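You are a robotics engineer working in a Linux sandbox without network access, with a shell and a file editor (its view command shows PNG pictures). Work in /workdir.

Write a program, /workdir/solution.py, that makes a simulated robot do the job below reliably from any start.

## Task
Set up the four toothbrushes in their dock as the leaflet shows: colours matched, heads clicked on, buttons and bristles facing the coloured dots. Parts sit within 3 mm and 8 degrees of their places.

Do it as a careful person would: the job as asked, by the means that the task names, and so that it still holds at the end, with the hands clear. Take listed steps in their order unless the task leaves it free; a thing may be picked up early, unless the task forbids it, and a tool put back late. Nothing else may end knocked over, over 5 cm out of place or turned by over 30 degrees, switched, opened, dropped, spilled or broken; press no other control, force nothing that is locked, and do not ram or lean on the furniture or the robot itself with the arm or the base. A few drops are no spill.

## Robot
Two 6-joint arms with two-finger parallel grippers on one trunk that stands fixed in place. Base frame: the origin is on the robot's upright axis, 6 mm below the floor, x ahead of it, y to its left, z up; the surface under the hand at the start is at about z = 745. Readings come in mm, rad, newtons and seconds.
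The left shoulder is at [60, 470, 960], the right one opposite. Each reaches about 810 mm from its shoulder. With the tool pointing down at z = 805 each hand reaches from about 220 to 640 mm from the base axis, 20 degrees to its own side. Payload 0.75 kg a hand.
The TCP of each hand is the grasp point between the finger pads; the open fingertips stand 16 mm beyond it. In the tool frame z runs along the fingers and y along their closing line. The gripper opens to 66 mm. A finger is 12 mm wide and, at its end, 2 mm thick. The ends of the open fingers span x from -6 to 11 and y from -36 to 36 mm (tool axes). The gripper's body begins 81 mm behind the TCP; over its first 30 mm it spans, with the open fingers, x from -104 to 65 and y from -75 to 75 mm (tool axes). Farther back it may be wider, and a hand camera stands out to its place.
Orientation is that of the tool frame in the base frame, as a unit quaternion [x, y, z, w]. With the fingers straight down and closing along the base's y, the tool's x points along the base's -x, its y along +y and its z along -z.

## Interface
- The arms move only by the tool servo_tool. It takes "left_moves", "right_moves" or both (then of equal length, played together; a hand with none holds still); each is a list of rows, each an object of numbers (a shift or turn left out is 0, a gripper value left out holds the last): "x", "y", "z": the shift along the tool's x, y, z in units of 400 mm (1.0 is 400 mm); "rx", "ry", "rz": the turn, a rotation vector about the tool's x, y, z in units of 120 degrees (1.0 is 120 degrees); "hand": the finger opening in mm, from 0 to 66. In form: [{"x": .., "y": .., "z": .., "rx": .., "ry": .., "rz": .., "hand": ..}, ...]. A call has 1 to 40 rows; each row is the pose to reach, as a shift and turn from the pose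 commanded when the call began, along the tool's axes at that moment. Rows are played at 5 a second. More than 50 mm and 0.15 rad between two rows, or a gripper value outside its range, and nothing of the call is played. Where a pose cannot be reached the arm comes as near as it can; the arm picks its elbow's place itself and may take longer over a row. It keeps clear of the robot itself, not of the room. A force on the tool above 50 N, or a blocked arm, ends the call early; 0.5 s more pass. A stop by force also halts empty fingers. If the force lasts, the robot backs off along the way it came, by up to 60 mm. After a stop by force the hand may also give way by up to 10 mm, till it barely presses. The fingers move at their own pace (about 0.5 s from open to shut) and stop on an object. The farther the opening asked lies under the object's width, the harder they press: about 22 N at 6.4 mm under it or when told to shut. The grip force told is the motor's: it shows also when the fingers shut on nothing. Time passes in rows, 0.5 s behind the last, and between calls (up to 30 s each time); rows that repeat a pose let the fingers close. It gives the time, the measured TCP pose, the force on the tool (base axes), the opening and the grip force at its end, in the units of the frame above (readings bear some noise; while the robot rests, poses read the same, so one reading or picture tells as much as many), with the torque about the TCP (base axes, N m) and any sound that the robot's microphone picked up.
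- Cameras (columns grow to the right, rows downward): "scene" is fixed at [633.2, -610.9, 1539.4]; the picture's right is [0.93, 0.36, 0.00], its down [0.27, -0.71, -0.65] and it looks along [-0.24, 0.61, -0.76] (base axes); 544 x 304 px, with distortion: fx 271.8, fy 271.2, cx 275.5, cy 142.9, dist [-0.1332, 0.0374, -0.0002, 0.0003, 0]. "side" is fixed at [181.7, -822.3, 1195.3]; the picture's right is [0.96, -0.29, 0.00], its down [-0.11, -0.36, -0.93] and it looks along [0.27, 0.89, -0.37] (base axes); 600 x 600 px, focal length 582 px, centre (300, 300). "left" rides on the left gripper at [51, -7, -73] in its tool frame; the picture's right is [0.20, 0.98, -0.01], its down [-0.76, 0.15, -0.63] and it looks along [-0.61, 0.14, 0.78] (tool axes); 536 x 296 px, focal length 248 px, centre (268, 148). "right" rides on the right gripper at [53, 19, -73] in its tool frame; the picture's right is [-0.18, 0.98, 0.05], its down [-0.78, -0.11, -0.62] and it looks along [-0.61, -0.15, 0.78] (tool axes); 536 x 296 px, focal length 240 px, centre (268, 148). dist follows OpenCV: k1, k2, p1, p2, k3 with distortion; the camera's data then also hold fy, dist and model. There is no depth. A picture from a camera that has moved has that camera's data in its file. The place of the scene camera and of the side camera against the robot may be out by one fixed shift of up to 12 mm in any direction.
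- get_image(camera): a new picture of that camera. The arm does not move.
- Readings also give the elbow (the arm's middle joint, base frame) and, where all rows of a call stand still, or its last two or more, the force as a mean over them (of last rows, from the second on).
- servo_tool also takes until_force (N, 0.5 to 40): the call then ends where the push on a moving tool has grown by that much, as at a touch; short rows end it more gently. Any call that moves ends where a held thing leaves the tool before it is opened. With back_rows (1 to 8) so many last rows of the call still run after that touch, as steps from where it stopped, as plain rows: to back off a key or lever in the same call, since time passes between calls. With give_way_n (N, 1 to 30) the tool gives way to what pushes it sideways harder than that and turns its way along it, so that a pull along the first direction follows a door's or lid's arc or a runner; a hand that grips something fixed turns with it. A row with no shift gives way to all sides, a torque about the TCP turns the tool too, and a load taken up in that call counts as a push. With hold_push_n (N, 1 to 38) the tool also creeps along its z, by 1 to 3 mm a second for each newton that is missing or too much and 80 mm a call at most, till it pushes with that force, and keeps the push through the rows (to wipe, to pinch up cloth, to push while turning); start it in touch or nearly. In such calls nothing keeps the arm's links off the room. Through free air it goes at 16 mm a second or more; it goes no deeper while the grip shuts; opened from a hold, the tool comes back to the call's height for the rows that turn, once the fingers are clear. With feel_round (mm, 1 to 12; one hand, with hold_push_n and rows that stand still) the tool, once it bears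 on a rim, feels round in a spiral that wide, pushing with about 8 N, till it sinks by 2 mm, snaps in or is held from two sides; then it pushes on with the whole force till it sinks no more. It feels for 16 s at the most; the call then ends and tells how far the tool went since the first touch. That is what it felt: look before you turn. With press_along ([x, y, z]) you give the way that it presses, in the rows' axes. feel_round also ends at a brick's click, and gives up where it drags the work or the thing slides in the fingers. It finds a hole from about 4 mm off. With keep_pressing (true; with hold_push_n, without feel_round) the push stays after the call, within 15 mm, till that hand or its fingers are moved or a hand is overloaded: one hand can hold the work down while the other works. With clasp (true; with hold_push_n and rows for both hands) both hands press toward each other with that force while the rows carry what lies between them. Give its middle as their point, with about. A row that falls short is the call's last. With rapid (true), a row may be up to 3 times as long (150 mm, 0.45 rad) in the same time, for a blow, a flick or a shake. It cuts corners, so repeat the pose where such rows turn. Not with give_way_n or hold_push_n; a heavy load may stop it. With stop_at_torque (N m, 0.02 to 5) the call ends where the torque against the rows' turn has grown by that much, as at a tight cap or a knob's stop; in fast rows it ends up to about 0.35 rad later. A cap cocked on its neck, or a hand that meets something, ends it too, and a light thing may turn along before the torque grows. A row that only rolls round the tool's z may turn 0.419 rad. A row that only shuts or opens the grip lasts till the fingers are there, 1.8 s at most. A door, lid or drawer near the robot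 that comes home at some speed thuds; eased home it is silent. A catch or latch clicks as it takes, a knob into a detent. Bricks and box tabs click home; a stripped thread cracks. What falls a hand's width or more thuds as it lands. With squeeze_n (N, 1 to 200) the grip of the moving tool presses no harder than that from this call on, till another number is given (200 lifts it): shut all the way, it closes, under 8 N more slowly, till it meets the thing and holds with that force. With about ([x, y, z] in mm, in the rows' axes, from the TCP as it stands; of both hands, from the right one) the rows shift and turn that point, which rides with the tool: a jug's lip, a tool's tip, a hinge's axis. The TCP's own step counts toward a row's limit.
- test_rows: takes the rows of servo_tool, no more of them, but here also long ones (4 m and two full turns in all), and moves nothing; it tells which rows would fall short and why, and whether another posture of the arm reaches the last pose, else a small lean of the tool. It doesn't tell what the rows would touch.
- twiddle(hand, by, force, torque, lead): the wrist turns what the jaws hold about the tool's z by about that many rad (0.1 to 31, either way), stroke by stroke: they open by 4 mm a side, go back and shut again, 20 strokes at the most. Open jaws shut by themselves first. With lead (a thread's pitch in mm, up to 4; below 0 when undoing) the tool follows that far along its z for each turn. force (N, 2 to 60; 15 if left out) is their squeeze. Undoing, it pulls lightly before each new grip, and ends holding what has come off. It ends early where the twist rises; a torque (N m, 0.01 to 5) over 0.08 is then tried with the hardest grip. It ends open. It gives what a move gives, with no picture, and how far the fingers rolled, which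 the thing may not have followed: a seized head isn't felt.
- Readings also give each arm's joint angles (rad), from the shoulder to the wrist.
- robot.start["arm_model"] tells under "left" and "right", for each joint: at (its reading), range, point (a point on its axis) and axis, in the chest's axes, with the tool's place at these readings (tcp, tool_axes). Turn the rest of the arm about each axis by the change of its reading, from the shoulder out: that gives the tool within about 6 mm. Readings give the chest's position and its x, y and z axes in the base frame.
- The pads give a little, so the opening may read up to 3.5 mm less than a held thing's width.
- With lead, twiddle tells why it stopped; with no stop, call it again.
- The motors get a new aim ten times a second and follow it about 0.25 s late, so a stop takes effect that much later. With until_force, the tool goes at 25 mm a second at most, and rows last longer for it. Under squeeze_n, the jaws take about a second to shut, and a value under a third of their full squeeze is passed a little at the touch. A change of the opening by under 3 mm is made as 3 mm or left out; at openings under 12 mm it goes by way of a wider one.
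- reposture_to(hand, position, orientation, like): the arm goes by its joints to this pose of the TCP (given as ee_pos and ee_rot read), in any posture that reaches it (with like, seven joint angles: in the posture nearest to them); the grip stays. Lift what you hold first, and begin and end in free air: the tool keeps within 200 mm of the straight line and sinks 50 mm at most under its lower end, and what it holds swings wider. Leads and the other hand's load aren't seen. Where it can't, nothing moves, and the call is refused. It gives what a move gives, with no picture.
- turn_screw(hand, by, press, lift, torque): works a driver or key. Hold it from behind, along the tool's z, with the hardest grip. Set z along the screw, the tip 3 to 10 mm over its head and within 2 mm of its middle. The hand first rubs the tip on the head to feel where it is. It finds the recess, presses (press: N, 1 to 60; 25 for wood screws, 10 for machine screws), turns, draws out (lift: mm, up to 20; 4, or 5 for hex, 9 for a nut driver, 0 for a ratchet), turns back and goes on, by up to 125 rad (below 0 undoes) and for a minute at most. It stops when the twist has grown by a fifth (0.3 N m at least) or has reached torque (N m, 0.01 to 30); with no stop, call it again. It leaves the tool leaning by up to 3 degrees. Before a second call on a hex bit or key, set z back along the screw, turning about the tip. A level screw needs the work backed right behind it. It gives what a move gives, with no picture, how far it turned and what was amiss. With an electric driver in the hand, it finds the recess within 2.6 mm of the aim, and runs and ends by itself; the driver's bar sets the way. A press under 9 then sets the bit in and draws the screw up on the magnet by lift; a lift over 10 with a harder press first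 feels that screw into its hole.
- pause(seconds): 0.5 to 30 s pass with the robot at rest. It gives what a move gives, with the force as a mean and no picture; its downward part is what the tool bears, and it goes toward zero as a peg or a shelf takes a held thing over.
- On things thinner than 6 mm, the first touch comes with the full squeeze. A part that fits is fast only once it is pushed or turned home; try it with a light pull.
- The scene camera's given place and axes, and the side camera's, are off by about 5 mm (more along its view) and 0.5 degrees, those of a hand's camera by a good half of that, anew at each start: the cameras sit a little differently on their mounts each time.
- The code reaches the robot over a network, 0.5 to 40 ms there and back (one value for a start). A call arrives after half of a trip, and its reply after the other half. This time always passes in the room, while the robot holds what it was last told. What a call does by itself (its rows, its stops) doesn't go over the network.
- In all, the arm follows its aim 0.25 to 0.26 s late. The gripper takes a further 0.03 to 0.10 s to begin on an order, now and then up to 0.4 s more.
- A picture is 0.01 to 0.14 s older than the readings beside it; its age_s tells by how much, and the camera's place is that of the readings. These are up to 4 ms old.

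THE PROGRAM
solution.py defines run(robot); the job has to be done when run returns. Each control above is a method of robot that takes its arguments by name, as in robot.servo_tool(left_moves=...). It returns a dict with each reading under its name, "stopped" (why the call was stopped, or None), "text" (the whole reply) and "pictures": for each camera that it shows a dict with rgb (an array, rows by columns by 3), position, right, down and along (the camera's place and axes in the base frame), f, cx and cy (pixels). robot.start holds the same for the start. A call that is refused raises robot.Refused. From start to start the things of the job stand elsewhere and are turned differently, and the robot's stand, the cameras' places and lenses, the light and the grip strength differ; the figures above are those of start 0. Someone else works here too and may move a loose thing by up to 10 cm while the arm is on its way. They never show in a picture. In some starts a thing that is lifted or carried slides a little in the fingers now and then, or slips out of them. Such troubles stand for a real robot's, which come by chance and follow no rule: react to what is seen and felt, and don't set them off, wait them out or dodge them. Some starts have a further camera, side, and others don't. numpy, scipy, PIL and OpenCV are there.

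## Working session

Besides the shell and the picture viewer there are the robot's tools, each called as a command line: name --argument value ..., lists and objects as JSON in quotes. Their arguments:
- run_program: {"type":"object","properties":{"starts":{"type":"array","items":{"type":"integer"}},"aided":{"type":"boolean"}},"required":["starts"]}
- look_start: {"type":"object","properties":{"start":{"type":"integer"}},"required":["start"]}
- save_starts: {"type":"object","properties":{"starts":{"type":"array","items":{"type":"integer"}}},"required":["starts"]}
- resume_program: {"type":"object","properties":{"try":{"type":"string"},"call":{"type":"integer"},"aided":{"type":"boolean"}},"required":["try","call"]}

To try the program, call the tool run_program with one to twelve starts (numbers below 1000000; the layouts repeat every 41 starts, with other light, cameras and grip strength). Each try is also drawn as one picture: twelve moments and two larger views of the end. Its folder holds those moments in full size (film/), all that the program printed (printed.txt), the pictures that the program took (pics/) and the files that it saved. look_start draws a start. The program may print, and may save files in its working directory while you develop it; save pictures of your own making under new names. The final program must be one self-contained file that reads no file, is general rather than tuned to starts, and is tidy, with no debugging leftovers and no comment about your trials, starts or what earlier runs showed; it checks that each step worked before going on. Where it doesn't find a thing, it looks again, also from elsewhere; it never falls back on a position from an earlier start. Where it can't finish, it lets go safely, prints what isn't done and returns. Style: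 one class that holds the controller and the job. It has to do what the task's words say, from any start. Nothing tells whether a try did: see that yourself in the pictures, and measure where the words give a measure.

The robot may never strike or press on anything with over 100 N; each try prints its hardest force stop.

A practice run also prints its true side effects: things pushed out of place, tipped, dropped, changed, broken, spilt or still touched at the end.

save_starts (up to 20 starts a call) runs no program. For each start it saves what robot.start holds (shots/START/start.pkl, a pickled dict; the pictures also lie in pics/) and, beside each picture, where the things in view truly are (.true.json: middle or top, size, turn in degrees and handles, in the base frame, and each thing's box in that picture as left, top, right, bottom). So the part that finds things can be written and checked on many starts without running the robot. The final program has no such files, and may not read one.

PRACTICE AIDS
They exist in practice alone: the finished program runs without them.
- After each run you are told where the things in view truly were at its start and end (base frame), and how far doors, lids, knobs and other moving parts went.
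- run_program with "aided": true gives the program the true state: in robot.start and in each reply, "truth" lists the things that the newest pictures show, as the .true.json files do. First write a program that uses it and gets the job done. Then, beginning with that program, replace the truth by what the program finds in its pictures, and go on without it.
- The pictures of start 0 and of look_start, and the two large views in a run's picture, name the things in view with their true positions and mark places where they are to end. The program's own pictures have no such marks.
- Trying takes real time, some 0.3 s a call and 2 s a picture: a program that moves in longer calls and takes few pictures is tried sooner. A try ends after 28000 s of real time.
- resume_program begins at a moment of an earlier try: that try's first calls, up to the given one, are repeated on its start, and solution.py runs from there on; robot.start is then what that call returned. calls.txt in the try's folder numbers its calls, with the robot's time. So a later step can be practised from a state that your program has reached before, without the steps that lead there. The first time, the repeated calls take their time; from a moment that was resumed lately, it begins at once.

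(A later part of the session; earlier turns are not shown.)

```bash
cd /workdir && cat src/p1.py src/p1b.py src/p1c.py
```

```text
"""Sets up four toothbrushes in their dock: first the handles, then the marker rings, then the heads.

The hand cameras follow the outlines of the parts. One Kalman filter holds the errors of both arms, the
height of the table, the size of the set and the pose of every part. Poses are 4 x 4 matrices in the base
frame, moved up so that the table top is at z = 0. A part's z is its axis and its front faces along its -y.
"""
from contextlib import suppress
from itertools import permutations, product
from types import SimpleNamespace

import cv2
import numpy as np
from numpy.linalg import inv, norm
from scipy.sparse.csgraph import dijkstra
from scipy.spatial import ConvexHull
from scipy.spatial.transform import Rotation

DEG = np.pi / 180

# The arms.
SIDE = {"left": -1.0, "right": 1.0}
OTHER = {"left": "right", "right": "left"}
SHOULDER = {"left": (60.0, 470.0, 960.0), "right": (60.0, -470.0, 960.0)}
UPPER_ARM, UPPER_ARM_BEND, FOREARM, HAND_LENGTH = 305.853, 0.19595, 300.0, 199.7
JOINT_LOW = np.array([-2.0, -1.5, 0.4, -2.3, 0.2, -2.97])
JOINT_HIGH = np.array([2.0, 1.21, 2.95, 2.3, 2.15, 2.97])
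STIFFNESS = np.array([43.0, 230.0, 430.0, 80.0, 85.0, 10.0]) * 1000  # N mm / rad

# The filter's state: per arm its joint zeros, base and camera mount; the table; the size; six numbers a thing.
ARM_DOUBT = np.r_[np.array([0.8, 0.6, 0.6, 2.6, 1.5, 2.8]) * DEG, 4, 4, 4, 0.4 * DEG, 0.4 * DEG, 0,
                  3, 3, 3.5, 0.3 * DEG, 0.3 * DEG, 0.3 * DEG]
ARM_SLOT = {"left": 0, "right": 18}
TABLE, SIZE, FIRST_THING = 36, 37, 38

# Colours, as logarithms of red / green and blue / green against white.
PINK, BLUE, GREEN, PURPLE, WHITE, WOOD, DARK, PLAIN = range(8)
COLOUR_NAMES = ("pink", "blue", "green", "purple")
HUES = np.array([[0.34, 0.14], [-0.41, 0.43], [-0.51, -0.44], [0.27, 0.55]])
BRISTLE_HUE = np.array([-0.38, 0.19])

# The parts at size 1. A profile lists (radius, height, colour of the stretch up to the next point).
DOCK_HALF, DOCK_TOP, PITCH = np.array([138.0, 40.0]), 30.0, 66.0
HOLE_Y, HOLE_RADIUS, HOLE_FLOOR, DOT_Y, DOT_RADIUS = 8.0, 14.2, 11.0, -24.0, 8.0
RING_SEAT, HEAD_SEAT, SHAFT_TOP = 124.0, 133.0, 154.0
PANEL_HALF, PANEL_Y, PANEL_Z, BUTTON_Z, BUTTON_RADIUS = 5.4, -14.3, (41.0, 97.0), 85.0, 4.2
BRUSH_Z, HOLDER_TOP, PEG_TOP = 68.3, 8.5, 24.5
PROFILES = {
    "handle": np.array([(0, 0, PINK), (12, 0, PINK), (13.5, 2, PINK), (13.5, 100, PINK), (12.9, 114, PINK),
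                        (9.5, 124, PINK), (5.5, 124, WHITE), (5.5, 131.8, WHITE), (4.4, 133, WHITE),
                        (2, 133, PLAIN), (2, 152.8, PLAIN), (1.2, 154, PLAIN), (0, 154, PLAIN)]),
    "ring": np.array([(6.6, 0, PINK), (8.6, 0, PINK), (9.2, 0.6, PINK), (9.2, 8.1, PINK), (8.6, 8.7, PINK),
                      (6.6, 8.7, PINK), (6.05, 8, PINK), (6.05, 0.7, PINK), (6.6, 0, PINK)]),
    "head": np.array([(0, 0, WHITE), (6.3, 0, WHITE), (7.12, 1, WHITE), (7.12, 10, WHITE), (7.02, 23, WHITE),
                      (4.05, 41, WHITE), (3.4, 64, WHITE), (0, 64, WHITE)]),
    "brush": np.array([(0, -4, WHITE), (5, -4, WHITE), (6.65, -2, WHITE), (6.65, 2.2, WHITE), (6.05, 2.2, BLUE),
                       (6.05, 10.5, BLUE), (4.9, 11.9, BLUE), (3, 11.9, WHITE), (0, 11.9, WHITE)]),
}
RADIUS = {kind: profile[:, 0].max() for kind, profile in PROFILES.items()}
HEIGHT = {"dock": DOCK_TOP, "handle": SHAFT_TOP, "ring": 8.7, "head": 75.0}
EXTENT = {"dock": 146.0, "handle": 80.0, "ring": 12.0, "head": 41.0}


def shift(x=0.0, y=0.0, z=0.0):
    offset = np.stack(np.broadcast_arrays(x, y, z), -1)
    pose = np.tile(np.eye(4), offset.shape[:-1] + (1, 1))
    pose[..., :3, 3] = offset
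    return pose


def turn(axis, angle):
    i, j = {"x": (1, 2), "y": (2, 0), "z": (0, 1)}[axis]
    pose = np.tile(np.eye(4), np.shape(angle) + (1, 1))
    pose[..., i, i] = pose[..., j, j] = np.cos(angle)
    pose[..., j, i] = np.sin(angle)
    pose[..., i, j] = -np.sin(angle)
    return pose


def twist(six):
    """The pose that a shift and a rotation vector describe."""
    six = np.array(six, float)
    pose = shift(six[..., 0], six[..., 1], six[..., 2])
    pose[..., :3, :3] = Rotation.from_rotvec(six[..., 3:]).as_matrix()
    return pose


def untwist(pose):
    return np.concatenate([pose[..., :3, 3], Rotation.from_matrix(pose[..., :3, :3]).as_rotvec()], -1)


def carry(pose, points):
    return np.asarray(points) @ np.swapaxes(pose[..., :3, :3], -1, -2) + pose[..., None, :3, 3]


def yaw_of(pose):
    return np.arctan2(pose[1, 0] - pose[0, 1], pose[0, 0] + pose[1, 1])


def lean_of(pose):
    return np.arccos(np.clip(pose[2, 2], -1, 1))


def hanging(heading, lean):
    """A tool that points down, with its camera looking toward the heading and its fingers leaning that way."""
    return turn("z", heading) @ turn("y", np.pi - lean)


def links(hand, q):
    """The frames of the six joints and of the tool, seen from the shoulder."""
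    side = SIDE[hand]
    frames = [turn("z", side * q[..., 0])]
    for step in (turn("y", q[..., 1] + UPPER_ARM_BEND), shift(z=UPPER_ARM) @ turn("y", q[..., 2] - UPPER_ARM_BEND),
                 shift(z=FOREARM) @ turn("z", side * q[..., 3]), turn("y", q[..., 4]),
                 turn("z", side * q[..., 5]), shift(z=HAND_LENGTH)):
        frames.append(frames[-1] @ step)
    return frames


def solve_arm(hand, pose):
    """The joint angles for tool poses seen from the shoulder; out of reach, they are outside the joints' range."""
    side = SIDE[hand]
    x, y, z = np.moveaxis(pose[..., :3, 3] - HAND_LENGTH * pose[..., :3, 2], -1, 0)
    waist = np.arctan2(y, x)
    elbow = np.arccos(np.clip((x * x + y * y + z * z - UPPER_ARM ** 2 - FOREARM ** 2)
                              / (2 * UPPER_ARM * FOREARM), -1, 1))
    upper = np.arctan2(np.hypot(x, y), z) - np.arctan2(FOREARM * np.sin(elbow), UPPER_ARM + FOREARM * np.cos(elbow))
    wrist = turn("y", -upper - elbow) @ turn("z", -waist) @ pose
    return np.stack([side * waist, upper - UPPER_ARM_BEND, elbow + UPPER_ARM_BEND,
                     side * np.arctan2(wrist[..., 1, 2], wrist[..., 0, 2]), np.arccos(np.clip(wrist[..., 2, 2], -1, 1)),
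                     side * np.arctan2(wrist[..., 2, 1], -wrist[..., 2, 0])], -1)


def joint_room(q):
    return np.minimum(q - JOINT_LOW, JOINT_HIGH - q).min(-1)


def solid(corners):
    """A convex body: its corners and its faces as rows (outward normal, offset)."""
    corners = np.array(list(corners), float)
    return SimpleNamespace(corners=corners, faces=np.unique(ConvexHull(corners).equations.round(5), axis=0))


def fingers(opening):
    return [solid((x, side * (opening / 2 + y), z) for back, z in ((0, 16), (68, -52), (68, -81))
                  for x in (-1.7 - 0.357 * back, 8.1 + 0.205 * back) for y in (0.1 * back, 2.35 + 0.427 * back))
            for side in (-1, 1)]


# Rail, back plate, camera, bracket and wrist, in the tool frame.
HAND_BODY = [solid(product(*box)) for box in (
    ((-26, 23), (-70, 70), (-110, -81)), ((-34, 31), (-70, 70), (-120, -107)), ((20, 66), (-18, 30), (-100, -79)),
    ((-108, -25), (-28, 28), (-150, -90)), ((-38, 38), (-42, 42), (-225, -110)))]
PLATFORM = solid(product((-200, 180), (-640, 640), (0, 833)))
BRUSH_FRAME = shift(z=BRUSH_Z) @ turn("x", np.pi / 2)


def edge_rows(points, along, outward, colour):
    """Outline samples as rows: point, direction of the edge, direction away from the colour, colour."""
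    return np.hstack([points, np.broadcast_to(along, points.shape), np.broadcast_to(outward, points.shape),
                      np.full((len(points), 1), colour)])


def carry_rows(pose, rows):
    return np.hstack([carry(pose, rows[:, :3]), rows[:, 3:6] @ pose[:3, :3].T, rows[:, 6:9] @ pose[:3, :3].T,
                      rows[:, 9:]])


def line_rows(start, end, outward, colour, count):
    along = np.subtract(end, start)
    return edge_rows(start + np.outer((np.arange(count) + 1) / (count + 1), along), along, outward, colour)


def spokes(count):
    angle = np.arange(count) * 2 * np.pi / count
    return np.stack([np.cos(angle), np.sin(angle), 0 * angle], 1)


def circle_rows(pose, radius, colour, count=20):
    out = spokes(count)
    return carry_rows(pose, edge_rows(radius * out, np.cross([0, 0, 1], out), out, colour))


def turned_rows(profile, eye):
    """The silhouette and the colour borders of a turned shape."""
    up, rows = np.array([0, 0, 1.0]), []
    steps = np.diff(profile[:, :2], axis=0)
    lengths = norm(steps, axis=1)
    steps = steps / lengths[:, None]
    for i, ((radius, height, colour), (dr, dz), length) in enumerate(zip(profile, steps, lengths)):
        if length > 3 and dz > 0:
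            cosine = (radius + dr / dz * (eye[2] - height)) / max(np.hypot(*eye[:2]), 1e-6)
            for side in (-1, 1) if abs(cosine) < 1 else ():
                out = turn("z", np.arctan2(eye[1], eye[0]) + side * np.arccos(cosine))[:3, 0]
                start = radius * out + height * up
                rows.append(line_rows(start, start + length * (dr * out + dz * up), dz * out - dr * up, colour,
                                      int(2 + length / 2.5)))
        if radius > 0:
            out = spokes(int(12 + 3 * radius))
            points = radius * out + height * up
            before, after = (((eye - points) * (b * out - a * up)).sum(1) > 0 for a, b in (steps[i - 1], steps[i]))
            former = profile[:-1][i - 1, 2]
            convex = steps[i - 1, 0] * dz > steps[i - 1, 1] * dr
            for keep, (a, b), shade in ((before & np.where(after, former != colour, convex), steps[i - 1], former),
                                        (after & ~before & convex, -steps[i], colour)):
                rows.append(edge_rows(points, np.cross(up, out), a * out + b * up, shade)[keep])
    return np.vstack(rows)


def outline(thing, eye):
    """The edges of a thing that face the eye, in the thing's own frame."""
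    if thing.kind == "fingers":
        y = thing.opening / 2
        one = np.vstack([line_rows((-2.06, y + 0.1, 15), (-12.41, y + 3, -14), (-1, -1, 0), DARK, 20),
                         line_rows((-1.7, y, 16), (8.1, y, 16), (0, -1, 1), DARK, 8),
                         line_rows((8.51, y + 3.2, 14), (13.23, y + 13.03, -9), (1, 1, 1), DARK, 20)])
        return np.vstack([one, carry_rows(np.diag([1.0, -1, 1, 1]), one)])
    if thing.kind == "dock":
        (x, y), rows = DOCK_HALF, []
        for side in (-1, 1):
            rows += [line_rows((-x, side * y, DOCK_TOP), (x, side * y, DOCK_TOP), (0, side, 0), WHITE, 40),
                     line_rows((side * x, -y, DOCK_TOP), (side * x, y, DOCK_TOP), (side, 0, 0), WHITE, 12)]
        for place, colour in enumerate(thing.order):
            x = (place - 1.5) * PITCH
            rows += [circle_rows(shift(x, HOLE_Y, DOCK_TOP), HOLE_RADIUS, PLAIN, 24),
                     circle_rows(shift(x, DOT_Y, DOCK_TOP), DOT_RADIUS, colour, 16)]
        return np.vstack(rows)
    rows = [turned_rows(PROFILES[thing.kind], eye)]
    if thing.kind == "head":
        rows.append(carry_rows(BRUSH_FRAME, turned_rows(PROFILES["brush"], carry(inv(BRUSH_FRAME), [eye])[0])))
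    else:
        rows[0][rows[0][:, 9] == PINK, 9] = thing.colour
    if thing.kind == "handle":
        _, y, z = rows[0][:, :3].T
        rows[0] = rows[0][(y > 0.55 * PANEL_Y) | (z < PANEL_Z[0] - 12) | (z > PANEL_Z[1] + 4)]
        if eye[1] < PANEL_Y - 0.3 * norm(eye - (0, 0, BUTTON_Z)):
            rows.append(circle_rows(shift(0, PANEL_Y, BUTTON_Z) @ turn("x", np.pi / 2), BUTTON_RADIUS, PLAIN))
        for x in (-PANEL_HALF, PANEL_HALF):
            flank_seen = (eye[0] - x) * x > 0
            y = -np.sqrt(RADIUS["handle"] ** 2 - x * x) if flank_seen else PANEL_Y
            if (eye[:2] - (x, y)) @ (x, y) > 0.4 * np.hypot(x, y) * norm(eye[:2] - (x, y)):
                rows.append(line_rows((x, y, PANEL_Z[0]), (x, y, PANEL_Z[1]), (x, -y * flank_seen, 0), WHITE, 16))
    return np.vstack(rows)


def within(kind, points, grow):
    """Which points, given in a thing's frame, lie inside it once it has grown by so much."""
    x, y, z = np.moveaxis(points, -1, 0)
    if kind == "dock":
        return (abs(x) < DOCK_HALF[0] + grow) & (abs(y) < DOCK_HALF[1] + grow) & (z < DOCK_TOP + grow)
    radii, heights = PROFILES[kind][:, :2].T
    radius = np.hypot(x, y)
    inside = (z > heights.min() - grow) & (z < heights.max() + grow)
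    if kind == "ring":
        return inside & (radius < radii.max() + grow) & (radius > radii.min() - grow)
    inside &= radius < np.interp(z - grow, heights[1:-1], radii[1:-1]) + grow
    if kind == "head":
        inside |= within("brush", carry(inv(BRUSH_FRAME), points), grow)
    if kind == "handle":
        inside |= (abs(x) < PANEL_HALF + grow) & (y > PANEL_Y - grow) & (y < 0) & (z > PANEL_Z[0]) & (z < PANEL_Z[1])
    return inside


def crosses(body, eye, points, grow):
    """Which of the lines from the eye to the points pass through a convex body."""
    start = body.faces[:, :3] @ eye + body.faces[:, 3] - grow
    slope = (points - eye) @ body.faces[:, :3].T + 1e-9
    cut = -start / slope
    return np.where(slope < 0, cut, 0).max(1, initial=0) < np.where(slope > 0, cut, 1).min(1, initial=1)


def project(view, points):
    """Pixels of points that are given in the camera's frame."""
    return points[..., :2] / np.maximum(points[..., 2:], 1.0) * view.focal + view.centre


def pixel_rays(view, pixels):
    return np.c_[(pixels - view.centre) / view.focal, np.ones(len(pixels))]


def in_frame(view, pixels, border=3):
    return ((pixels > border) & (pixels < np.array(view.rgb.shape[1::-1]) - 1 - border)).all(-1)


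def lookup(image, pixels, *layer):
    column = np.clip(pixels[..., 0] + 0.5, 0, image.shape[1] - 1).astype(int)
    row = np.clip(pixels[..., 1] + 0.5, 0, image.shape[0] - 1).astype(int)
    return image[(row, column) + layer]


def chroma(rgb):
    level = np.log(np.asarray(rgb, np.float32) + 6)
    return level[..., ::2] - level[..., 1:2]


def colour_layers(rgb, palette):
    """How much each pixel looks like each colour, from 0 to 255. In the shade, the table's colour tints things."""
    hue = 1.55 * cv2.GaussianBlur(chroma(rgb), (0, 0), 0.7) - 0.55 * cv2.GaussianBlur(chroma(rgb), (0, 0), 3)
    layers = np.zeros(rgb.shape[:2] + (PLAIN + 1,), np.float32)
    bristles = palette[WHITE] + BRISTLE_HUE * norm(palette[:WHITE] - palette[WHITE]) / norm(HUES)
    for colour, middle in [*enumerate(palette), (BLUE, bristles)]:
        for tint in {WOOD: (0, 0.4), WHITE: (0, 0.3)}.get(colour, (0, 0.3, 0.6)):
            away = hue - np.float32(middle + tint * (palette[WOOD] - palette[WHITE]))
            layers[..., colour] = np.maximum(layers[..., colour], (away[..., 0] ** 2 + away[..., 1] ** 2 + 0.004) ** -2)
    layers /= layers.sum(2, keepdims=True)
    brightness = cv2.GaussianBlur(rgb, (0, 0), 0.7).max(2)
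    layers[..., DARK] = np.clip(2.2 - 3 * (brightness / np.percentile(brightness, 75)), 0, 1)
    layers[..., WHITE] *= 1 - layers[..., DARK]
    return (255 * layers).astype(np.uint8)


def find_edges(view, pixels, normals, reach):
    """How far along each normal the nearest strong edge lies, and whether there is one."""
    steps = np.arange(-reach - 1, reach + 1.01, 0.5)
    spots = (pixels[:, None] + normals[:, None] * steps[:, None]).astype(np.float32)
    light = cv2.remap(view.light, spots[..., 0], spots[..., 1], cv2.INTER_CUBIC, borderMode=cv2.BORDER_REPLICATE)
    level = np.maximum(light.mean(1, keepdims=True), 0) + 0.02
    slope = norm((light[:, 2:] - light[:, :-2]) / level, axis=2)
    before, middle, after = slope[:, :-2], slope[:, 1:-1], slope[:, 2:]
    merit = middle * (middle >= before) * (middle >= after) / (1 + (steps[2:-2] / reach) ** 2)
    best = np.arange(len(pixels)), merit.argmax(1)
    between = 0.25 * (before[best] - after[best]) / np.minimum((before - 2 * middle + after)[best], -1e-6)
    return steps[2:-2][best[1]] + np.clip(between, -0.25, 0.25), merit[best] > 0.06


def find_dot_rows(view, camera, known_order):
    """Rows of four dots that are spaced as on the dock, and are in the known order or else have holes beside them."""
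    smooth = cv2.GaussianBlur(view.rgb, (0, 0), 0.7)
    ground = cv2.morphologyEx(smooth, cv2.MORPH_CLOSE, cv2.getStructuringElement(cv2.MORPH_ELLIPSE, (19, 19)))
    hue = chroma(smooth)
    contrast = norm(hue - chroma(ground), axis=2)
    _, _, stats, middles = cv2.connectedComponentsWithStats((contrast > 0.14).astype(np.uint8))
    dots = []
    for (_, _, width, height, area), pixel in zip(stats[1:], middles[1:]):
        if 5 < area < 400 and area > 0.5 * width * height:
            around = lookup(hue, pixel + spokes(12)[:, :2] * (width / 2 + 2, height / 2 + 2))
            white, own = np.median(around, axis=0), lookup(hue, pixel)
            match = HUES @ (own - white) / norm(HUES, axis=1)
            ray = camera[:3, :3] @ pixel_rays(view, pixel[None])[0]
            if match.max() > max(0.15, 0.9 * norm(own - white)) and np.median(norm(around - white, axis=1)) < 0.1:
                dots.append(SimpleNamespace(pixel=pixel, white=white, hue=own - white,
                                            place=camera[:2, 3] + ray[:2] * (DOCK_TOP - camera[2, 3]) / ray[2]))
    rows = []
    for first, last in permutations(dots, 2):
        step = (last.place - first.place) / 3
        if not 0.75 * PITCH < norm(step) < 1.3 * PITCH:
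            continue
        row = [min(dots, key=lambda dot: norm(dot.place - first.place - i * step)) for i in range(4)]
        angles = np.array([np.arctan2(dot.hue[1], dot.hue[0]) for dot in row])
        order = np.array([PINK, PURPLE, BLUE, GREEN])[np.argsort(np.argsort((angles + 1) % (2 * np.pi)))]
        if any(norm(dot.place - first.place - i * step) > 6
               or dot.hue @ HUES[order[i]] < 0.9 * norm(dot.hue) * norm(HUES[order[i]]) for i, dot in enumerate(row)):
            continue
        pose = shift(*(first.place + last.place) / 2) @ turn("z", np.arctan2(step[1], step[0])) @ shift(y=-DOT_Y)
        spots = list(product(np.arange(-3, 4) * norm(step) / 2, (HOLE_Y - 7, HOLE_Y, HOLE_Y + 7), [DOCK_TOP]))
        level = lookup(smooth, project(view, carry(inv(camera) @ pose, spots))).max(1).reshape(7, 3)
        holes = np.median(level[::2], axis=0) < 0.9 * np.median(level[1::2])
        if (order == known_order if known_order else holes).all():
            rows.append(SimpleNamespace(view=view, dots=dict(zip(order.tolist(), row)), pose=pose))
    return rows


NUDGES = twist(np.vstack([np.zeros(6), 1e-5 * np.eye(6)]))
EDGE_NOISE, EDGE_SWELL = 0.5, 0.15  # pixels: the error of one sample, and one that a whole outline shares


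def spread_about(point, millimetres, degrees):
    """The covariance of a pose that may shift, and turn about a point, by so much."""
    lever = np.eye(6)
    lever[:3, 3:] = np.cross(np.eye(3), point)
    return lever @ np.diag(np.r_[np.ones(3) * millimetres, np.full(3, DEG) * degrees] ** 2) @ lever.T


def standing(millimetres, degrees, height=0.0):
    """The covariance of an upright thing's pose."""
    return np.diag(np.square([millimetres, millimetres, height, 0, 0, degrees * DEG]))


def own_fingers(view):
    """The fingers in a hand camera's picture, as a thing to be measured."""
    return SimpleNamespace(kind="fingers", parent=None, opening=view.opening)


def skin(thing):
    """Samples of a part's surface: points, outward normals that are as long as each sample's area, and colours."""
    rows = []
    for kind, frame in [(thing.kind, np.eye(4))] + [("brush", BRUSH_FRAME)] * (thing.kind == "head"):
        for start, end in zip(PROFILES[kind], PROFILES[kind][1:]):
            dr, dz, _ = end - start
            count = int(np.ceil((np.hypot(dr, dz) - 1.9) / 12))
            for radius, height, _ in np.linspace(start, end, 2 * count + 1)[1::2] if start[2] != PLAIN else ():
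                area = (dz * spokes(6) - (0, 0, dr)) * radius / count * (3 if kind == "brush" else 1)
                rows.append(carry_rows(frame, edge_rows(radius * spokes(6) + (0, 0, height), 0, area,
                                                        thing.colour if start[2] == PINK else start[2])))
    rows = np.vstack(rows)
    return rows[:, :3], rows[:, 6:9], rows[:, 9].astype(int)


# The middle of each part's coloured piece.
COLOUR_MIDDLE = {"handle": (0, 0, 60), "ring": (0, 0, 4.35), "head": (0, -7, BRUSH_Z)}


# Handling: how wide the fingers open for a part, how high they take it and how deep it goes into its seat.
OPENING = {"handle": 46.0, "ring": 30.0, "head": 29.0}
TIP_HEIGHT = {"handle": 85.0, "ring": 1.6, "head": 17.5}
DEPTH = {"handle": DOCK_TOP - HOLE_FLOOR, "ring": SHAFT_TOP - RING_SEAT, "head": SHAFT_TOP - HEAD_SEAT}

GRASP_LEANS = np.array([-57, -45, -20, -10, 0, 10, 20, 30, 38, 45, 52, 57, 66, 75]) * DEG
MOST_TRIES = 12

# The flats of the shut fingers: the tool's lean and roll (degrees) that make each face down, and a point on it.
FINGER_FLATS = [(0, 0, (3.2, 0, 16)), (78, 0, (10.2, 0, 6)), (67, 90, (2.4, -6.6, 6)), (67, -90, (2.4, 6.6, 6))]

# The joints trail their command by weight and by friction (rad): a fixed share, and one per 400 mm of reach.
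SAG = np.array([[0, 0, -5, 0, -2, 0], [0, -25.5, 0, 0, 0, 0]]) / 1000
FRICTION = np.array([[2.4, 10, 7, 3, 3, 3.5], [0, 10.3, 0, 0, 0, 0]]) / 1000
LEARNING = np.array([0.3, 0.45, 0.25, 0.2, 0.2, 0.2])
ROW_UNITS = {"x": 400, "y": 400, "z": 400, "rx": 120 * DEG, "ry": 120 * DEG, "rz": 120 * DEG}

# Tool poses of the right hand (x, y, z, heading and lean); the left hand mirrors them.
PARKED = (290, -470, 345, 0, 0)
SURVEY = [(330, -200, 320, 50, 0), (250, -170, 320, 0, 0), (440, -160, 320, 0, 0), (450, -200, 320, -80, -5),
          (280, -450, 300, 5, 10), (330, -400, 260, 60, 25), (450, -520, 320, 85, -5), (510, -330, 320, 140, -10),
          (490, -250, 300, 95, 0), (420, -70, 320, 70, 15)]
CAMERA_AT, CAMERA_AIM = np.array([52.0, 5.0, -73.0]), np.array([-0.63, -0.03, 0.78])

# For keeping clear of them, things are made of beads: rows of (x, y, z, radius).
BEADS = {
    "dock": np.array(list(product(np.linspace(-124, 124, 14), (-26, -9, 9, 26), [14], [18]))),
    "handle": np.array([(0, 0, z, 14.3) for z in range(10, 111, 10)] + [(0, 0, 117, 11), (0, 0, 128, 6)]
                       + [(0, 0, z, 2.5) for z in range(136, 153, 4)]),
    "ring": np.c_[4.4 * spokes(6) + (0, 0, 4.35), np.full(6, 5.0)],
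    "head": np.array([(0, 0, z, 0.3 + np.interp(z, (23, 41, 64), (7, 4, 3.4))) for z in range(6, 61, 6)]
                     + [(0, -1, BRUSH_Z, 6.7), (0, -6.5, BRUSH_Z, 6.5)]),
    "board": np.array([*product(np.linspace(-88, 88, 14), (-16, 0, 16), [-3], [12]),
                       *product(np.linspace(-76, 76, 12), (-5, 5), [12], [13])]),
    "hand": np.array([(0, 0, -5, 42), (0, 0, -45, 62), (0, 0, -98, 85), (-75, 0, -110, 52), (0, 0, -180, 58)]),
    "stand": np.array(list(product((30, 90, 146), range(-600, 601, 30), [799], [40]))
                      + [(60, y, z, radius) for y in (-470, 470) for z, radius in ((870, 90), (960, 70))]),
}


def carry_beads(pose, beads):
    points = carry(pose, beads[:, :3])
    return np.concatenate([points, np.broadcast_to(beads[:, 3:], points.shape[:-1] + (1,))], -1)


def bead_gaps(first, second):
    """For each set of beads in first, the gap to the nearest of the second."""
    squares = (first[..., :3] ** 2).sum(-1)[..., None] + (second[:, :3] ** 2).sum(1) - 2 * first[..., :3] @ second[:, :3].T
    return (np.sqrt(abs(squares)) - first[..., 3:] - second[:, 3]).min((1, 2), initial=99)


def body_gaps(poses, bodies, beads):
    """For each pose of some convex bodies, the gap to the nearest bead."""
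    local = carry(inv(poses), beads[:, :3])
    gaps = np.full(local.shape[:2], 99.0)
    for body in bodies:
        middle = body.corners.mean(0)
        near = ((local - middle) ** 2).sum(2) < (norm(body.corners - middle, axis=1).max() + 45 + beads[:, 3]) ** 2
        gaps[near] = np.minimum(gaps[near], (local[near] @ body.faces[:, :3].T + body.faces[:, 3]).max(1))
    return (gaps - beads[:, 3] * (gaps < 99)).min(1, initial=99)


def lowest(poses, bodies):
    return (poses[..., 2, :3] @ np.vstack([body.corners for body in bodies]).T).min(-1) + poses[..., 2, 3]


def mirrored(hand, x, y, z, heading, lean):
    return shift(x, y * SIDE[hand], z) @ hanging(heading * SIDE[hand] * DEG, lean * DEG)


def ease(count):
    return (1 - np.cos(np.linspace(0, np.pi, count + 1)[1:, None])) / 2
```

```bash
cd /workdir && cat src/p3.py src/p4.py
```

```text
    # ---- Moving the arms ----

    def lead(self, hand, q, way):
        """How far the command has to lead the joints for them to arrive at q, moving the given way."""
        _, _, elbow, wrist, _, _, tool = (frame[..., :1, 3] for frame in links(hand, q * (0, 1, 1, 1, 1, 1)))
        reach = (0.28 * elbow + 0.44 * wrist + (0.36 if self.held(hand) in self.handles else 0.28) * tool) / 400
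        trim = np.where(way > 0, *self.trim[hand]) * abs(way)
        return SAG[0] + SAG[1] * reach + way * (FRICTION[0] + FRICTION[1] * reach) + trim

    def anchor(self, hand):
        """Commands the present pose outright, since rows only tell changes of the command."""
        q = self.joints(hand)
        q = q + self.lead(hand, q, 0 * q)
        self.command[hand] = links(hand, q)[-1]
        pose = shift(*SHOULDER[hand]) @ self.command[hand]
        self.reading = self.robot.reposture_to(hand=hand, position=pose[:3, 3].tolist(), like=np.insert(q, 2, 0).tolist(),
                                               orientation=Rotation.from_matrix(pose[:3, :3]).as_quat().tolist())

    def send(self, hand, poses, opening=None):
        """Plays commanded poses, with more rows between those that lie too far apart."""
        path = [self.command[hand]]
        for pose in poses:
            step = untwist(inv(path[-1]) @ pose)
            count = int(max(norm(step[:3]) / 46, norm(step[3:]) / 0.125)) + 1
            path += list(path[-1] @ twist(np.linspace(0, step, count + 1)[1:]))
        for first in range(0, len(path) - 1, 40):
            piece = np.array(path[first:first + 41])
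            rows = [{key: float(value / unit) for (key, unit), value in zip(ROW_UNITS.items(), change)}
                    for change in untwist(inv(piece[0]) @ piece[1:])]
            if opening is not None:
                rows[0]["hand"] = float(opening)
            self.reading = self.robot.servo_tool(**{hand + "_moves": rows})
            self.command[hand] = piece[-1]
            self.snap_heard |= "snap" in self.reading["text"]
            self.note("reply")  # DEV
            if self.reading["stopped"]:
                reason = self.reading["stopped"]
                self.anchor(hand)
                raise Setback(f"the {hand} arm was stopped ({reason})")

    def grip(self, hand, opening):
        """Opens or shuts the fingers and waits till they stand still."""
        for _ in range(3):
            before = self.opening(hand)
            self.send(hand, np.array([self.command[hand]] * 3), opening)
            if min(abs(self.opening(hand) - opening), abs(self.opening(hand) - before)) < 1:
                break

    def follow(self, hand, path, extra=0.0):
        """Takes the joints along a path and lets them come to rest."""
        ways = [np.zeros(6)]
        for step in np.diff([self.joints(hand), *path], axis=0):
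            ways.append(np.clip(ways[-1] + step / 0.001, -1, 1))
        commands = path + self.lead(hand, path, np.array(ways[1:])) + extra
        before = self.joints(hand)  # DEV
        self.send(hand, links(hand, np.vstack([commands, commands[[-1, -1]]]))[-1])
        self.note("follow", hand, before, path[-1], commands[-1], self.joints(hand), ways[-1], self.held(hand) in self.handles, np.any(extra))  # DEV
        return ways[-1]

    def swing(self, hand, goal):
        """Turns all joints evenly to the goal."""
        start = self.joints(hand)
        poses = links(hand, np.linspace(start, goal, 21))[-1]
        steps = untwist(inv(poses[:-1]) @ poses[1:])
        rows = 32 * max(norm(steps[:, :3], axis=1).max() / 34, norm(steps[:, 3:], axis=1).max() / 0.115)
        pieces = int(rows / 32) + 1
        for end in np.linspace(start, goal, pieces + 1)[1:]:
            self.follow(hand, start + ease(int(rows / pieces) + 5) * (end - start))
            start = end
        self.trim[hand] *= 0.5

    def slide(self, hand, pose):
        """Moves the tool straight to a pose."""
        start = self.tool(hand)
        change = untwist(inv(start) @ pose)
        count = min(int(1 + np.sqrt(norm(change[:3])) + 25 * norm(change[3:])), 38)
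        path = self.joints_for(hand, start @ twist(ease(count) * change))
        if joint_room(path).min() < -0.1:
            raise Setback(f"the {hand} arm can't reach that far")
        return path[-1], self.follow(hand, path)

    def settle(self, hand, pose, sideways, upward, point=(0, 0, 16)):
        """In free air, corrects the tool's pose till a point that rides on it is within these tolerances."""
        aim, misses = pose, []
        for attempt in range(12):
            goal, way = self.slide(hand, aim)
            error = goal - self.joints(hand)
            self.trim[hand] += LEARNING * np.clip(error, -0.007, 0.007) * [way > 0.9, way < -0.9]
            self.trim[hand] = np.clip(self.trim[hand], -0.012, 0.012)
            miss = carry(pose, [point])[0] - carry(self.tool(hand), [point])[0]
            turned = norm(untwist(inv(pose) @ self.tool(hand))[3:])
            aim = pose if turned > 0.6 * DEG else shift(*miss) @ self.tool(hand)
            self.note("step", hand, miss, error, way, attempt, goal, solve_arm(hand, self.command[hand]))  # DEV
            if norm(miss / (sideways, sideways, upward)) < 1 + attempt / 6:
                return
            misses.append(norm(miss))
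            if attempt > 4 and min(misses[-4:]) > 4:
                raise Setback(f"something is in the way of the {hand} hand")

    # ---- Keeping clear ----

    def held(self, hand):
        return next((thing for thing in self.known() if thing.parent == hand), None)

    def beads(self, thing):
        return carry_beads(self.pose(thing), self.size * BEADS[thing.kind])

    def arm_beads(self, hand, q):
        elbow, wrist = (carry(self.shoulder(hand, self.state), frame[..., None, :3, 3]) for frame in links(hand, q)[2:4])
        points = elbow + np.linspace(0, 1, 7)[:, None] * (wrist - elbow)
        return np.concatenate([points, np.full(points.shape[:-1] + (1,), 52.0)], -1)

    def whole_arm(self, hand, q):
        return np.vstack([self.arm_beads(hand, q), carry_beads(self.tool(hand, q), BEADS["hand"])])

    def obstacles(self, *left_out):
        """The beads of everything but the arms. A head is taken from between the board's pegs."""
        stand = carry_beads(shift(z=-self.state[TABLE]), BEADS["stand"])
        things = [self.beads(thing) for thing in self.known() if thing not in left_out]
        board = self.board - (0, 0, 12 * any(thing in self.heads for thing in left_out), 0)
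        return np.vstack([stand, self.scenery, board, *things])

    def clearance(self, hand, q, opening, obstacles, load=None, floor=0.0):
        """For rows of joint angles, the least gap that the arm, hand and load leave to obstacles and table."""
        tools, jaws = self.tool(hand, q), solid(np.vstack([finger.corners for finger in fingers(opening)]))
        gaps = [body_gaps(tools, [jaws] + HAND_BODY, obstacles), bead_gaps(self.arm_beads(hand, q), obstacles),
                lowest(tools, HAND_BODY), lowest(tools, [jaws]) - floor]
        if load:
            beads = carry_beads(tools @ inv(self.tool(hand)), self.beads(load))
            gaps += [bead_gaps(beads, obstacles), (beads[..., 2] - beads[..., 3]).min(1) - floor]
        return np.min(gaps, axis=0)

    def raised(self, hand, q):
        """Rows of joint angles that put the tool higher up, and perhaps nearer to the shoulder."""
        pose = self.tool(hand, q)
        inward = SHOULDER[hand][:2] - pose[:2, 3]
        q = self.joints_for(hand, np.array([shift(*inward / norm(inward) * back, up) @ pose
                                            for up, back in product((40, 90, 150, 220, 300), (0, 60, 160))]))
        return q[joint_room(q) > 0]

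    def travel(self, hand, goal, opening=None):
        """Takes the arm to these joint angles by the shortest way that keeps well clear of everything."""
        if opening is not None and opening < self.opening(hand) - 3:
            self.grip(hand, opening)
        load = self.held(hand)
        obstacles = np.vstack([self.obstacles(load), self.whole_arm(OTHER[hand], self.joints(OTHER[hand]))])
        nodes = [self.joints(hand), goal]
        nodes = np.vstack([nodes, *(self.raised(hand, q) for q in nodes)])
        marks = np.hstack([self.tool(hand, nodes)[:, :3, 3], 80 * nodes])
        lengths = norm(marks[:, None] - marks, axis=2)
        ends = self.clearance(hand, nodes[:2], self.opening(hand), obstacles, load)
        costs, shortfalls = lengths + 50, {}
        while True:
            previous, route = dijkstra(costs, indices=1, return_predecessors=True)[1], [0]
            while route[-1] != 1:
                route.append(previous[route[-1]])
            unchecked = [edge for edge in zip(route, route[1:]) if edge not in shortfalls]
            if not unchecked:
                break
            i, j = unchecked[0]
            path = np.linspace(nodes[i], nodes[j], int(3 + lengths[i, j] / 14))
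            away = norm(self.tool(hand, path)[:, None, :3, 3] - marks[:2, :3], axis=2)
            wanted = np.minimum((ends - 1 + 0.15 * np.maximum(away - 20, 0)).min(1), 25)
            shortfalls[i, j] = max(0, (wanted - self.clearance(hand, path, self.opening(hand), obstacles, load)).max())
            costs[i, j] = costs[j, i] = costs[i, j] + 15 * shortfalls[i, j] ** 2
        self.note("travel", hand, len(route) - 1, len(shortfalls), ends, max(shortfalls[e] for e in zip(route, route[1:])))  # DEV
        if max(shortfalls[edge] for edge in zip(route, route[1:])) > 18:
            raise Setback(f"there is no free way for the {hand} arm")
        self.reaching[hand] = False
        for node in route[1:]:
            self.swing(hand, nodes[node])
        if opening is not None and opening > self.opening(hand) + 3:
            self.grip(hand, opening)

    def rise(self, hand):
        """Lifts a hand above all parts, wherever they stand."""
        q = np.vstack([self.joints(hand), self.raised(hand, self.joints(hand))])
        high = lowest(self.tool(hand, q), fingers(66) + HAND_BODY) > 185
        if high.argmax():
            self.travel(hand, q[high.argmax()])

    def parking(self, hand):
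        return self.joints_for(hand, mirrored(hand, *PARKED))

    def park(self, hand):
        if abs(self.parking(hand) - self.joints(hand)).max() > 0.12:
            self.travel(hand, self.parking(hand))

    # ---- Looking ----

    def catch_up(self, view, thing):
        """Widens the search for a thing that isn't quite where it was thought to be."""
        sight = self.measure(view, thing)
        fit = sight.fit if sight and sight.good else 0.5
        for slack in self.slacks(thing) if fit < 0.85 else ():
            wider = self.measure(view, thing, slack)
            if wider and wider.good and wider.fit > fit + 0.1:
                moved = abs(wider.edge_rates @ (wider.change - (sight.change if sight else 0)))
                if np.percentile(moved, 90) > 1.5:
                    self.note("slack", thing.name, round(fit, 2), round(wider.fit, 2), wider.change)  # DEV
                    self.doubt[thing.slot, thing.slot] += slack
                    self.absorb(wider)
                    return

    def track(self, views, thing, closely):
        """Updates a thing's pose from pictures. Tells whether it is there, or None if that can't be seen."""
        for view in views if closely else ():
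            self.catch_up(view, thing)
        verdicts = []
        for view in views:
            sight = self.measure(view, thing)
            self.note("sight", thing, sight, closely)  # DEV
            if sight and sight.good and (closely or sight.fit > 0.7):
                self.absorb(sight)
            if sight and (sight.good or sight.gone and norm((self.pose(thing) - self.camera(view))[:3, 3]) < 350):
                verdicts.append(sight.good)
        if verdicts:
            thing.misses = 0 if any(verdicts) else thing.misses + 1
        return any(verdicts) if verdicts else None

    def slacks(self, thing):
        """Covariances for a thing that has shifted a little, or rather more."""
        if thing.parent in ("left", "right"):
            pads = carry(inv(self.pose(thing)) @ self.tool(thing.parent), [(3, 0, 13)])[0]
            return [spread_about(pads, (0.4, 0.4, 2), 3), spread_about(pads, (0.8, 0.8, HEIGHT[thing.kind] / 18 + 2), 10)]
        if thing.parent or lean_of(self.pose(thing)) > 0.3:
            return [spread_about((0, 0, 0), (1.5, 1.5, 3), (2, 2, 8))]
        return [standing(4, 2 if thing is self.dock else 10)]

    def look(self, hands, *wanted):
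        """Takes pictures and updates all that they show. Tells for each wanted thing whether it is there."""
        views = [self.snap(hand) for hand in hands]
        self.note("look")  # DEV
        self.doubt[:TABLE, :TABLE] += np.diag(np.r_[ARM_DOUBT, ARM_DOUBT] * 0.004) ** 2
        for view in views:
            sight = not self.held(view.hand) and self.measure(view, own_fingers(view))
            if sight and sight.good:
                self.absorb(sight)
        seen = {thing.slot.start: self.track(views, thing, thing in wanted or thing is self.dock) for thing in self.known()}
        self.note("looked", hands, wanted)  # DEV
        return [seen[thing.slot.start] for thing in wanted]

    def vantage(self, hand, thing, height, wish, other_q):
        """The cost and joint angles of the best free view of a thing; wish prices the directions to the eye."""
        point = carry(self.pose(thing), [(0, 0, height * self.size)])[0]
        heading, lean, distance = np.array(list(product(np.arange(-180, 180, 15) * DEG, np.arange(-30, 61, 15) * DEG,
                                                        (140, 180, 230, 300, 390, 500)))).T
        poses = shift(*point) @ hanging(heading, lean) @ shift(*-(CAMERA_AT + distance[:, None] * CAMERA_AIM).T)
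        q, eyes = self.joints_for(hand, poses), carry(poses, [CAMERA_AT])[:, 0]
        ways = (eyes - point) / distance[:, None]
        costs = distance / 120 + 1.5 * abs(ways[:, 2] - 0.5) + wish(ways)
        order = [i for i in np.argsort(costs) if joint_room(q[i]) > 0.03 and costs[i] < np.inf]
        obstacles = np.vstack([self.obstacles(), self.whole_arm(OTHER[hand], other_q) + (0, 0, 0, 45)])
        screens = np.vstack([self.scenery, self.arm_beads(OTHER[hand], other_q)])
        for i in np.array(order)[self.clearance(hand, q[order], 66, obstacles) > 30] if order else ():
            across = np.cross(ways[i], (0, 0, 1))
            spots = point + 15 * ways[i] + np.outer((-8, 0, 8), across / norm(across))
            hidden = self.hidden_by_hand(OTHER[hand], other_q, self.opening(OTHER[hand]), eyes[i], spots, 2, True)
            hidden |= self.hidden_by_things(eyes[i], spots + 12 * ways[i], thing)
            if not hidden.any() and bead_gaps(np.c_[np.linspace(point, eyes[i], 20), np.zeros(20)][None], screens) > 0:
                return costs[i], q[i]
        return np.inf, None

    def post_watcher(self, hand, height, wish):
        """Brings the other hand's camera to where it sees what this hand holds. Gives the cameras that see it."""
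        _, q = self.vantage(OTHER[hand], self.held(hand), height, wish, self.joints(hand))
        if q is None:
            return [hand]
        self.travel(OTHER[hand], q, 66)
        return [hand, OTHER[hand]]

    def inspect(self, handle):
        """Looks a docked toothbrush over, if possible from its front."""
        front = -self.pose(handle)[:3, 1]
        parts = [thing for thing in self.known() if handle in (thing, thing.parent)]
        options = {hand: self.vantage(hand, handle, RING_SEAT, lambda ways: 12 * np.maximum(0.7 - ways @ front, 0),
                                      self.parking(OTHER[hand])) for hand in SIDE}
        hand = min(options, key=lambda hand: options[hand][0])
        handle.checked = True
        if options[hand][1] is not None:
            self.park(OTHER[hand])
            self.travel(hand, options[hand][1], 66)
            for part in parts:
                self.doubt[part.slot, part.slot] += standing(0.3, 3, 0.5)
            for part, there in zip(parts, self.look([hand], *parts)):
                if there is False:
                    self.lose(part, f"the {part.name} isn't in its place any more")

    def survey(self):
        """Pictures of the whole table from both hands; each survey after the first looks from new places."""
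        views = []
        for hand in SIDE:
            self.rise(hand)
        for hand in SIDE:
            self.park(OTHER[hand])
            for place in SURVEY:
                place = place + self.random.uniform(-1, 1, 5) * (40, 60, 0, 25, 10) * (self.surveys > 0)
                q = self.joints_for(hand, shift(z=(0, 25, 50)) @ mirrored(hand, *place))
                free = (joint_room(q) > -0.05) & (self.clearance(hand, q, 66, self.obstacles()) > 25)
                if free.any():
                    self.travel(hand, q[free][0], 66)
                    views.append(self.snap(hand))
        self.surveys += 1
        return views

    def map_scenery(self, views):
        """Finds what else stands on the table, and where the table is bare."""
        leaflet, (places, votes) = self.find_leaflet(views), self.colour_map(views, 0, 6.0)
        sheet = np.array(list(product(np.linspace(-1, 1, 16) * (200 * self.size + 10),
                                      np.linspace(0, 305 * self.size, 12), [-17], [26])))
        bare = np.uint8(cv2.medianBlur(votes[..., WOOD].copy(), 3) > 0.2)
        room = 6 * cv2.distanceTransform(bare, cv2.DIST_L2, 3)
        self.spots = places[::3, ::3][room[::3, ::3] > 50]
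        covered = cv2.morphologyEx(1 - bare, cv2.MORPH_OPEN, np.ones((5, 5)))
        rim = places[(covered > cv2.erode(covered, np.ones((3, 3)))) & (places[..., 0] > 600)]
        rim = rim[(abs(carry(inv(leaflet), rim)[:, 0]) > 200 * self.size + 45)
                  & ~within("dock", carry(inv(self.pose(self.dock)), rim) / self.size, 40)]
        posts = [(x, y, z, 25) for x, y in np.unique(np.round(rim[:, :2] / 30), axis=0) * 30 for z in range(20, 200, 40)]
        self.scenery = np.vstack([carry_beads(leaflet @ turn("x", 54 * DEG), sheet), *posts])

    def find_everything(self):
        """Surveys the table for the dock and for all parts."""
        views = self.survey()
        if self.dock.rest is None or self.dock.misses or self.weigh(views, self.dock)[0] < 0.1:
            self.find_dock(views)
        if self.dock.rest is not None:
            self.map_scenery(views)
            for thing in self.known()[1:]:
                if thing.rest is not None and (thing.misses or not thing.parent):
                    self.note("weigh", thing.name, self.weigh(views, thing)[0])  # DEV
                    if self.weigh(views, thing)[0] < 0.08:
                        self.forget(thing)
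            for thing in self.handles + self.heads + self.rings:
                if thing.rest is None:
                    self.locate(views, thing)
            self.map_board()
        for thing in self.things:
            thing.misses = 0
            thing.tries += 2 * (thing.rest is None)
        self.note("found")  # DEV

    def map_board(self):
        """Takes the board with its pegs to lie along the row of heads that stand on it."""
        places = np.array([self.pose(head)[:3, 3] for head in self.heads if head.rest is not None]).reshape(-1, 3)
        places = places[abs(places[:, 2] - HOLDER_TOP) < 3, :2]
        if len(places) > 2 and not len(self.board):
            x, y = np.linalg.svd(places - places.mean(0))[2][0]
            self.board = carry_beads(shift(*places.mean(0)) @ turn("z", np.arctan2(y, x)), BEADS["board"])

    # ---- Planning how to get a part to its seat ----

    def grasps(self, thing):
        """Tool poses in a part's frame, and what each costs. The fingers keep off a handle's panel."""
        lean, heading = np.array(list(product(GRASP_LEANS, np.arange(0, 360, 10) * DEG))).T
        along = 4.9 * np.clip(lean / (50 * DEG), -1, 1)
        above_panel = (thing.kind == "handle") & (abs(np.cos(heading)) > 0.51)
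        height = (TIP_HEIGHT[thing.kind] + 14 * above_panel) * self.size + (4.9 - abs(along)) * abs(np.sin(lean))
        grasps = shift(z=height) @ hanging(heading, lean) @ shift(-3.2 - along, 0, -16)
        keep = np.ones(len(grasps), bool)
        if thing.kind == "head":
            brush = self.size * BEADS["head"][-2:]
            keep &= body_gaps(grasps, fingers(13 * self.size), brush) > 1.5
            for back in range(20, 71, 10):
                keep &= body_gaps(grasps @ shift(z=-back), fingers(OPENING["head"]), brush) > 4
        return grasps[keep], (0.35 * (lean - 8 * DEG) ** 2 + 0.1 * above_panel)[keep]

    def handling_costs(self, thing, hand, tools, obstacles=None):
        """What it costs to take or leave a part with the tool at these poses. Without obstacles, a first guess."""
        room = joint_room(self.joints_for(hand, tools))
        gap = np.minimum(lowest(tools, HAND_BODY), 11)
        able = (room > 0) & (gap > -4) & (lowest(tools, fingers(OPENING[thing.kind])) > 0.5)
        if obstacles is not None and able.any():
            moves = [tools[able] @ shift(z=-back) for back in (0, 22, 45, 70)]
            q = self.joints_for(hand, np.array(moves + [shift(z=up) @ tools[able] for up in (20, 40, 60)]))
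            room[able] = joint_room(q).min(0)
            gaps = self.clearance(hand, q.reshape(-1, 6), OPENING[thing.kind], obstacles, floor=-20)
            gap[able] = gaps.reshape(len(q), -1).min(0)
        costs = 12 * np.maximum(0.25 - room, 0) ** 2 + np.maximum(14 - gap, 0) ** 2 / 90 + np.maximum(3 - gap, 0)
        return np.where(able & (room > 0) & (gap > -4), costs, np.inf)

    def staging_places(self, thing):
        """Poses in which a part may be put down on bare table for a new grasp."""
        spots = self.spots[(self.spots[:, 0] < 520) & (abs(self.spots[:, 1]) < 380)]
        beads = np.c_[spots + (0, 0, 30), 0 * spots[:, 0]][:, None]
        room = bead_gaps(beads, self.obstacles(thing))
        chosen = []
        for i in np.argsort(0.08 * norm(spots - (340, 0, 0), axis=1) - room):
            if room[i] > 38 and len(chosen) < 10 and all(norm(spots[i] - spot) > 80 for spot in chosen):
                chosen.append(spots[i])
        return [shift(*spot) @ turn("z", yaw) for spot in chosen for yaw in np.arange(0, 360, 30) * DEG]

    def goals(self, thing, base):
        """The poses in which a part may be brought to its seat. A ring may be turned, and tipped a little."""
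        seat = self.pose(base) @ self.seat(thing, base)
        seat = shift(*seat[:3, 3]) @ turn("z", yaw_of(seat))
        if thing.kind != "ring":
            return [seat]
        outward = min((seat[:3, 3] - SHOULDER[hand] for hand in SIDE), key=norm)
        tipped = twist([*seat[:3, 3], *12 * DEG * np.cross(outward, (0, 0, 1)) / norm(outward[:2])])
        return [pose @ turn("z", yaw) for pose in (seat, tipped) for yaw in np.arange(0, 360, 30) * DEG]

    def plan(self, thing, base, ignored=()):
        """The first step of the cheapest chain of carries that brings a part to its seat, or with no base, aside."""
        goals = self.goals(thing, base) if base else []
        places = np.array(goals + self.staging_places(thing)).reshape(-1, 4, 4)
        final = np.arange(len(places)) < len(goals or places)
        grasps, prices = self.grasps(thing)
        if thing.parent in ("left", "right"):
            grasps, prices = np.vstack([grasps, [inv(self.pose(thing)) @ self.tool(thing.parent)]]), np.r_[prices, 0]

        def costs_at(pose, obstacles=None):
            tools = pose[..., None, :, :] @ grasps
            askew = np.where(abs(tools[..., 2, 1]) < 0.4, abs(tools[..., 2, 1]), np.inf)
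            tipped = np.minimum(60 * (1 - pose[..., 2:3, 2]), 1.3)
            return np.concatenate([prices + askew + tipped + self.handling_costs(thing, hand, tools, obstacles)
                                   for hand in SIDE], -1)

        def around(parent):
            below = [other for other in self.things if parent in (other, other.parent)] if parent in self.handles else []
            return self.obstacles(thing, *below, *ignored)

        costs, checked = costs_at(places), set()
        if thing.parent in ("left", "right"):
            first = np.where([hand == thing.parent and i == len(grasps) - 1 for hand in SIDE
                              for i in range(len(grasps))], 0, np.inf)
        else:
            first = costs_at(self.pose(thing), around(thing.parent))
        while True:
            onward = np.where(final, 0, np.inf)
            for _ in range(4):
                holding = 1 + (costs + onward[:, None]).min(0)
                onward = np.where(final, 0, (costs + holding).min(1))
            total, chain = (first + holding).min(), []
            while total < np.inf and len(chain) < 5 and not (chain and final[chain[-1][1]]):
                grasp = ((costs[chain[-1][1]] if chain else first) + holding).argmin()
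                chain.append((grasp, (costs[:, grasp] + onward).argmin()))
            unchecked = [place for _, place in chain if place not in checked]
            if not unchecked:
                break
            checked.add(unchecked[-1])
            costs[unchecked[-1]] = costs_at(places[unchecked[-1]], around(base if final[unchecked[-1]] else None))
        if not chain:
            return SimpleNamespace(cost=np.inf, first=np.inf, thing=thing, aim=base)
        grasp, place = chain[0]
        return SimpleNamespace(cost=total, thing=thing, hand=list(SIDE)[grasp // len(grasps)], aim=base,
                               grasp=grasps[grasp % len(grasps)], place=places[place], base=base if final[place] else None,
                               chain=[("LR"[g // len(grasps)], round(180 - lean_of(grasps[g % len(grasps)]) / DEG), round(float(costs[p, g]), 1)) for g, p in chain], checked=len(checked),  # DEV
                               first=first[grasp])

    def seat(self, thing, base):
        """Where a part belongs, in the frame of the dock or handle that takes it."""
        if thing.kind == "handle":
            return shift(*self.size * np.array([(base.order.index(thing.colour) - 1.5) * PITCH, HOLE_Y, HOLE_FLOOR]))
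        facing = turn("z", yaw_of(inv(self.pose(base)) @ self.pose(self.dock)))
        return shift(z=self.size * (RING_SEAT if thing.kind == "ring" else HEAD_SEAT)) @ facing
```

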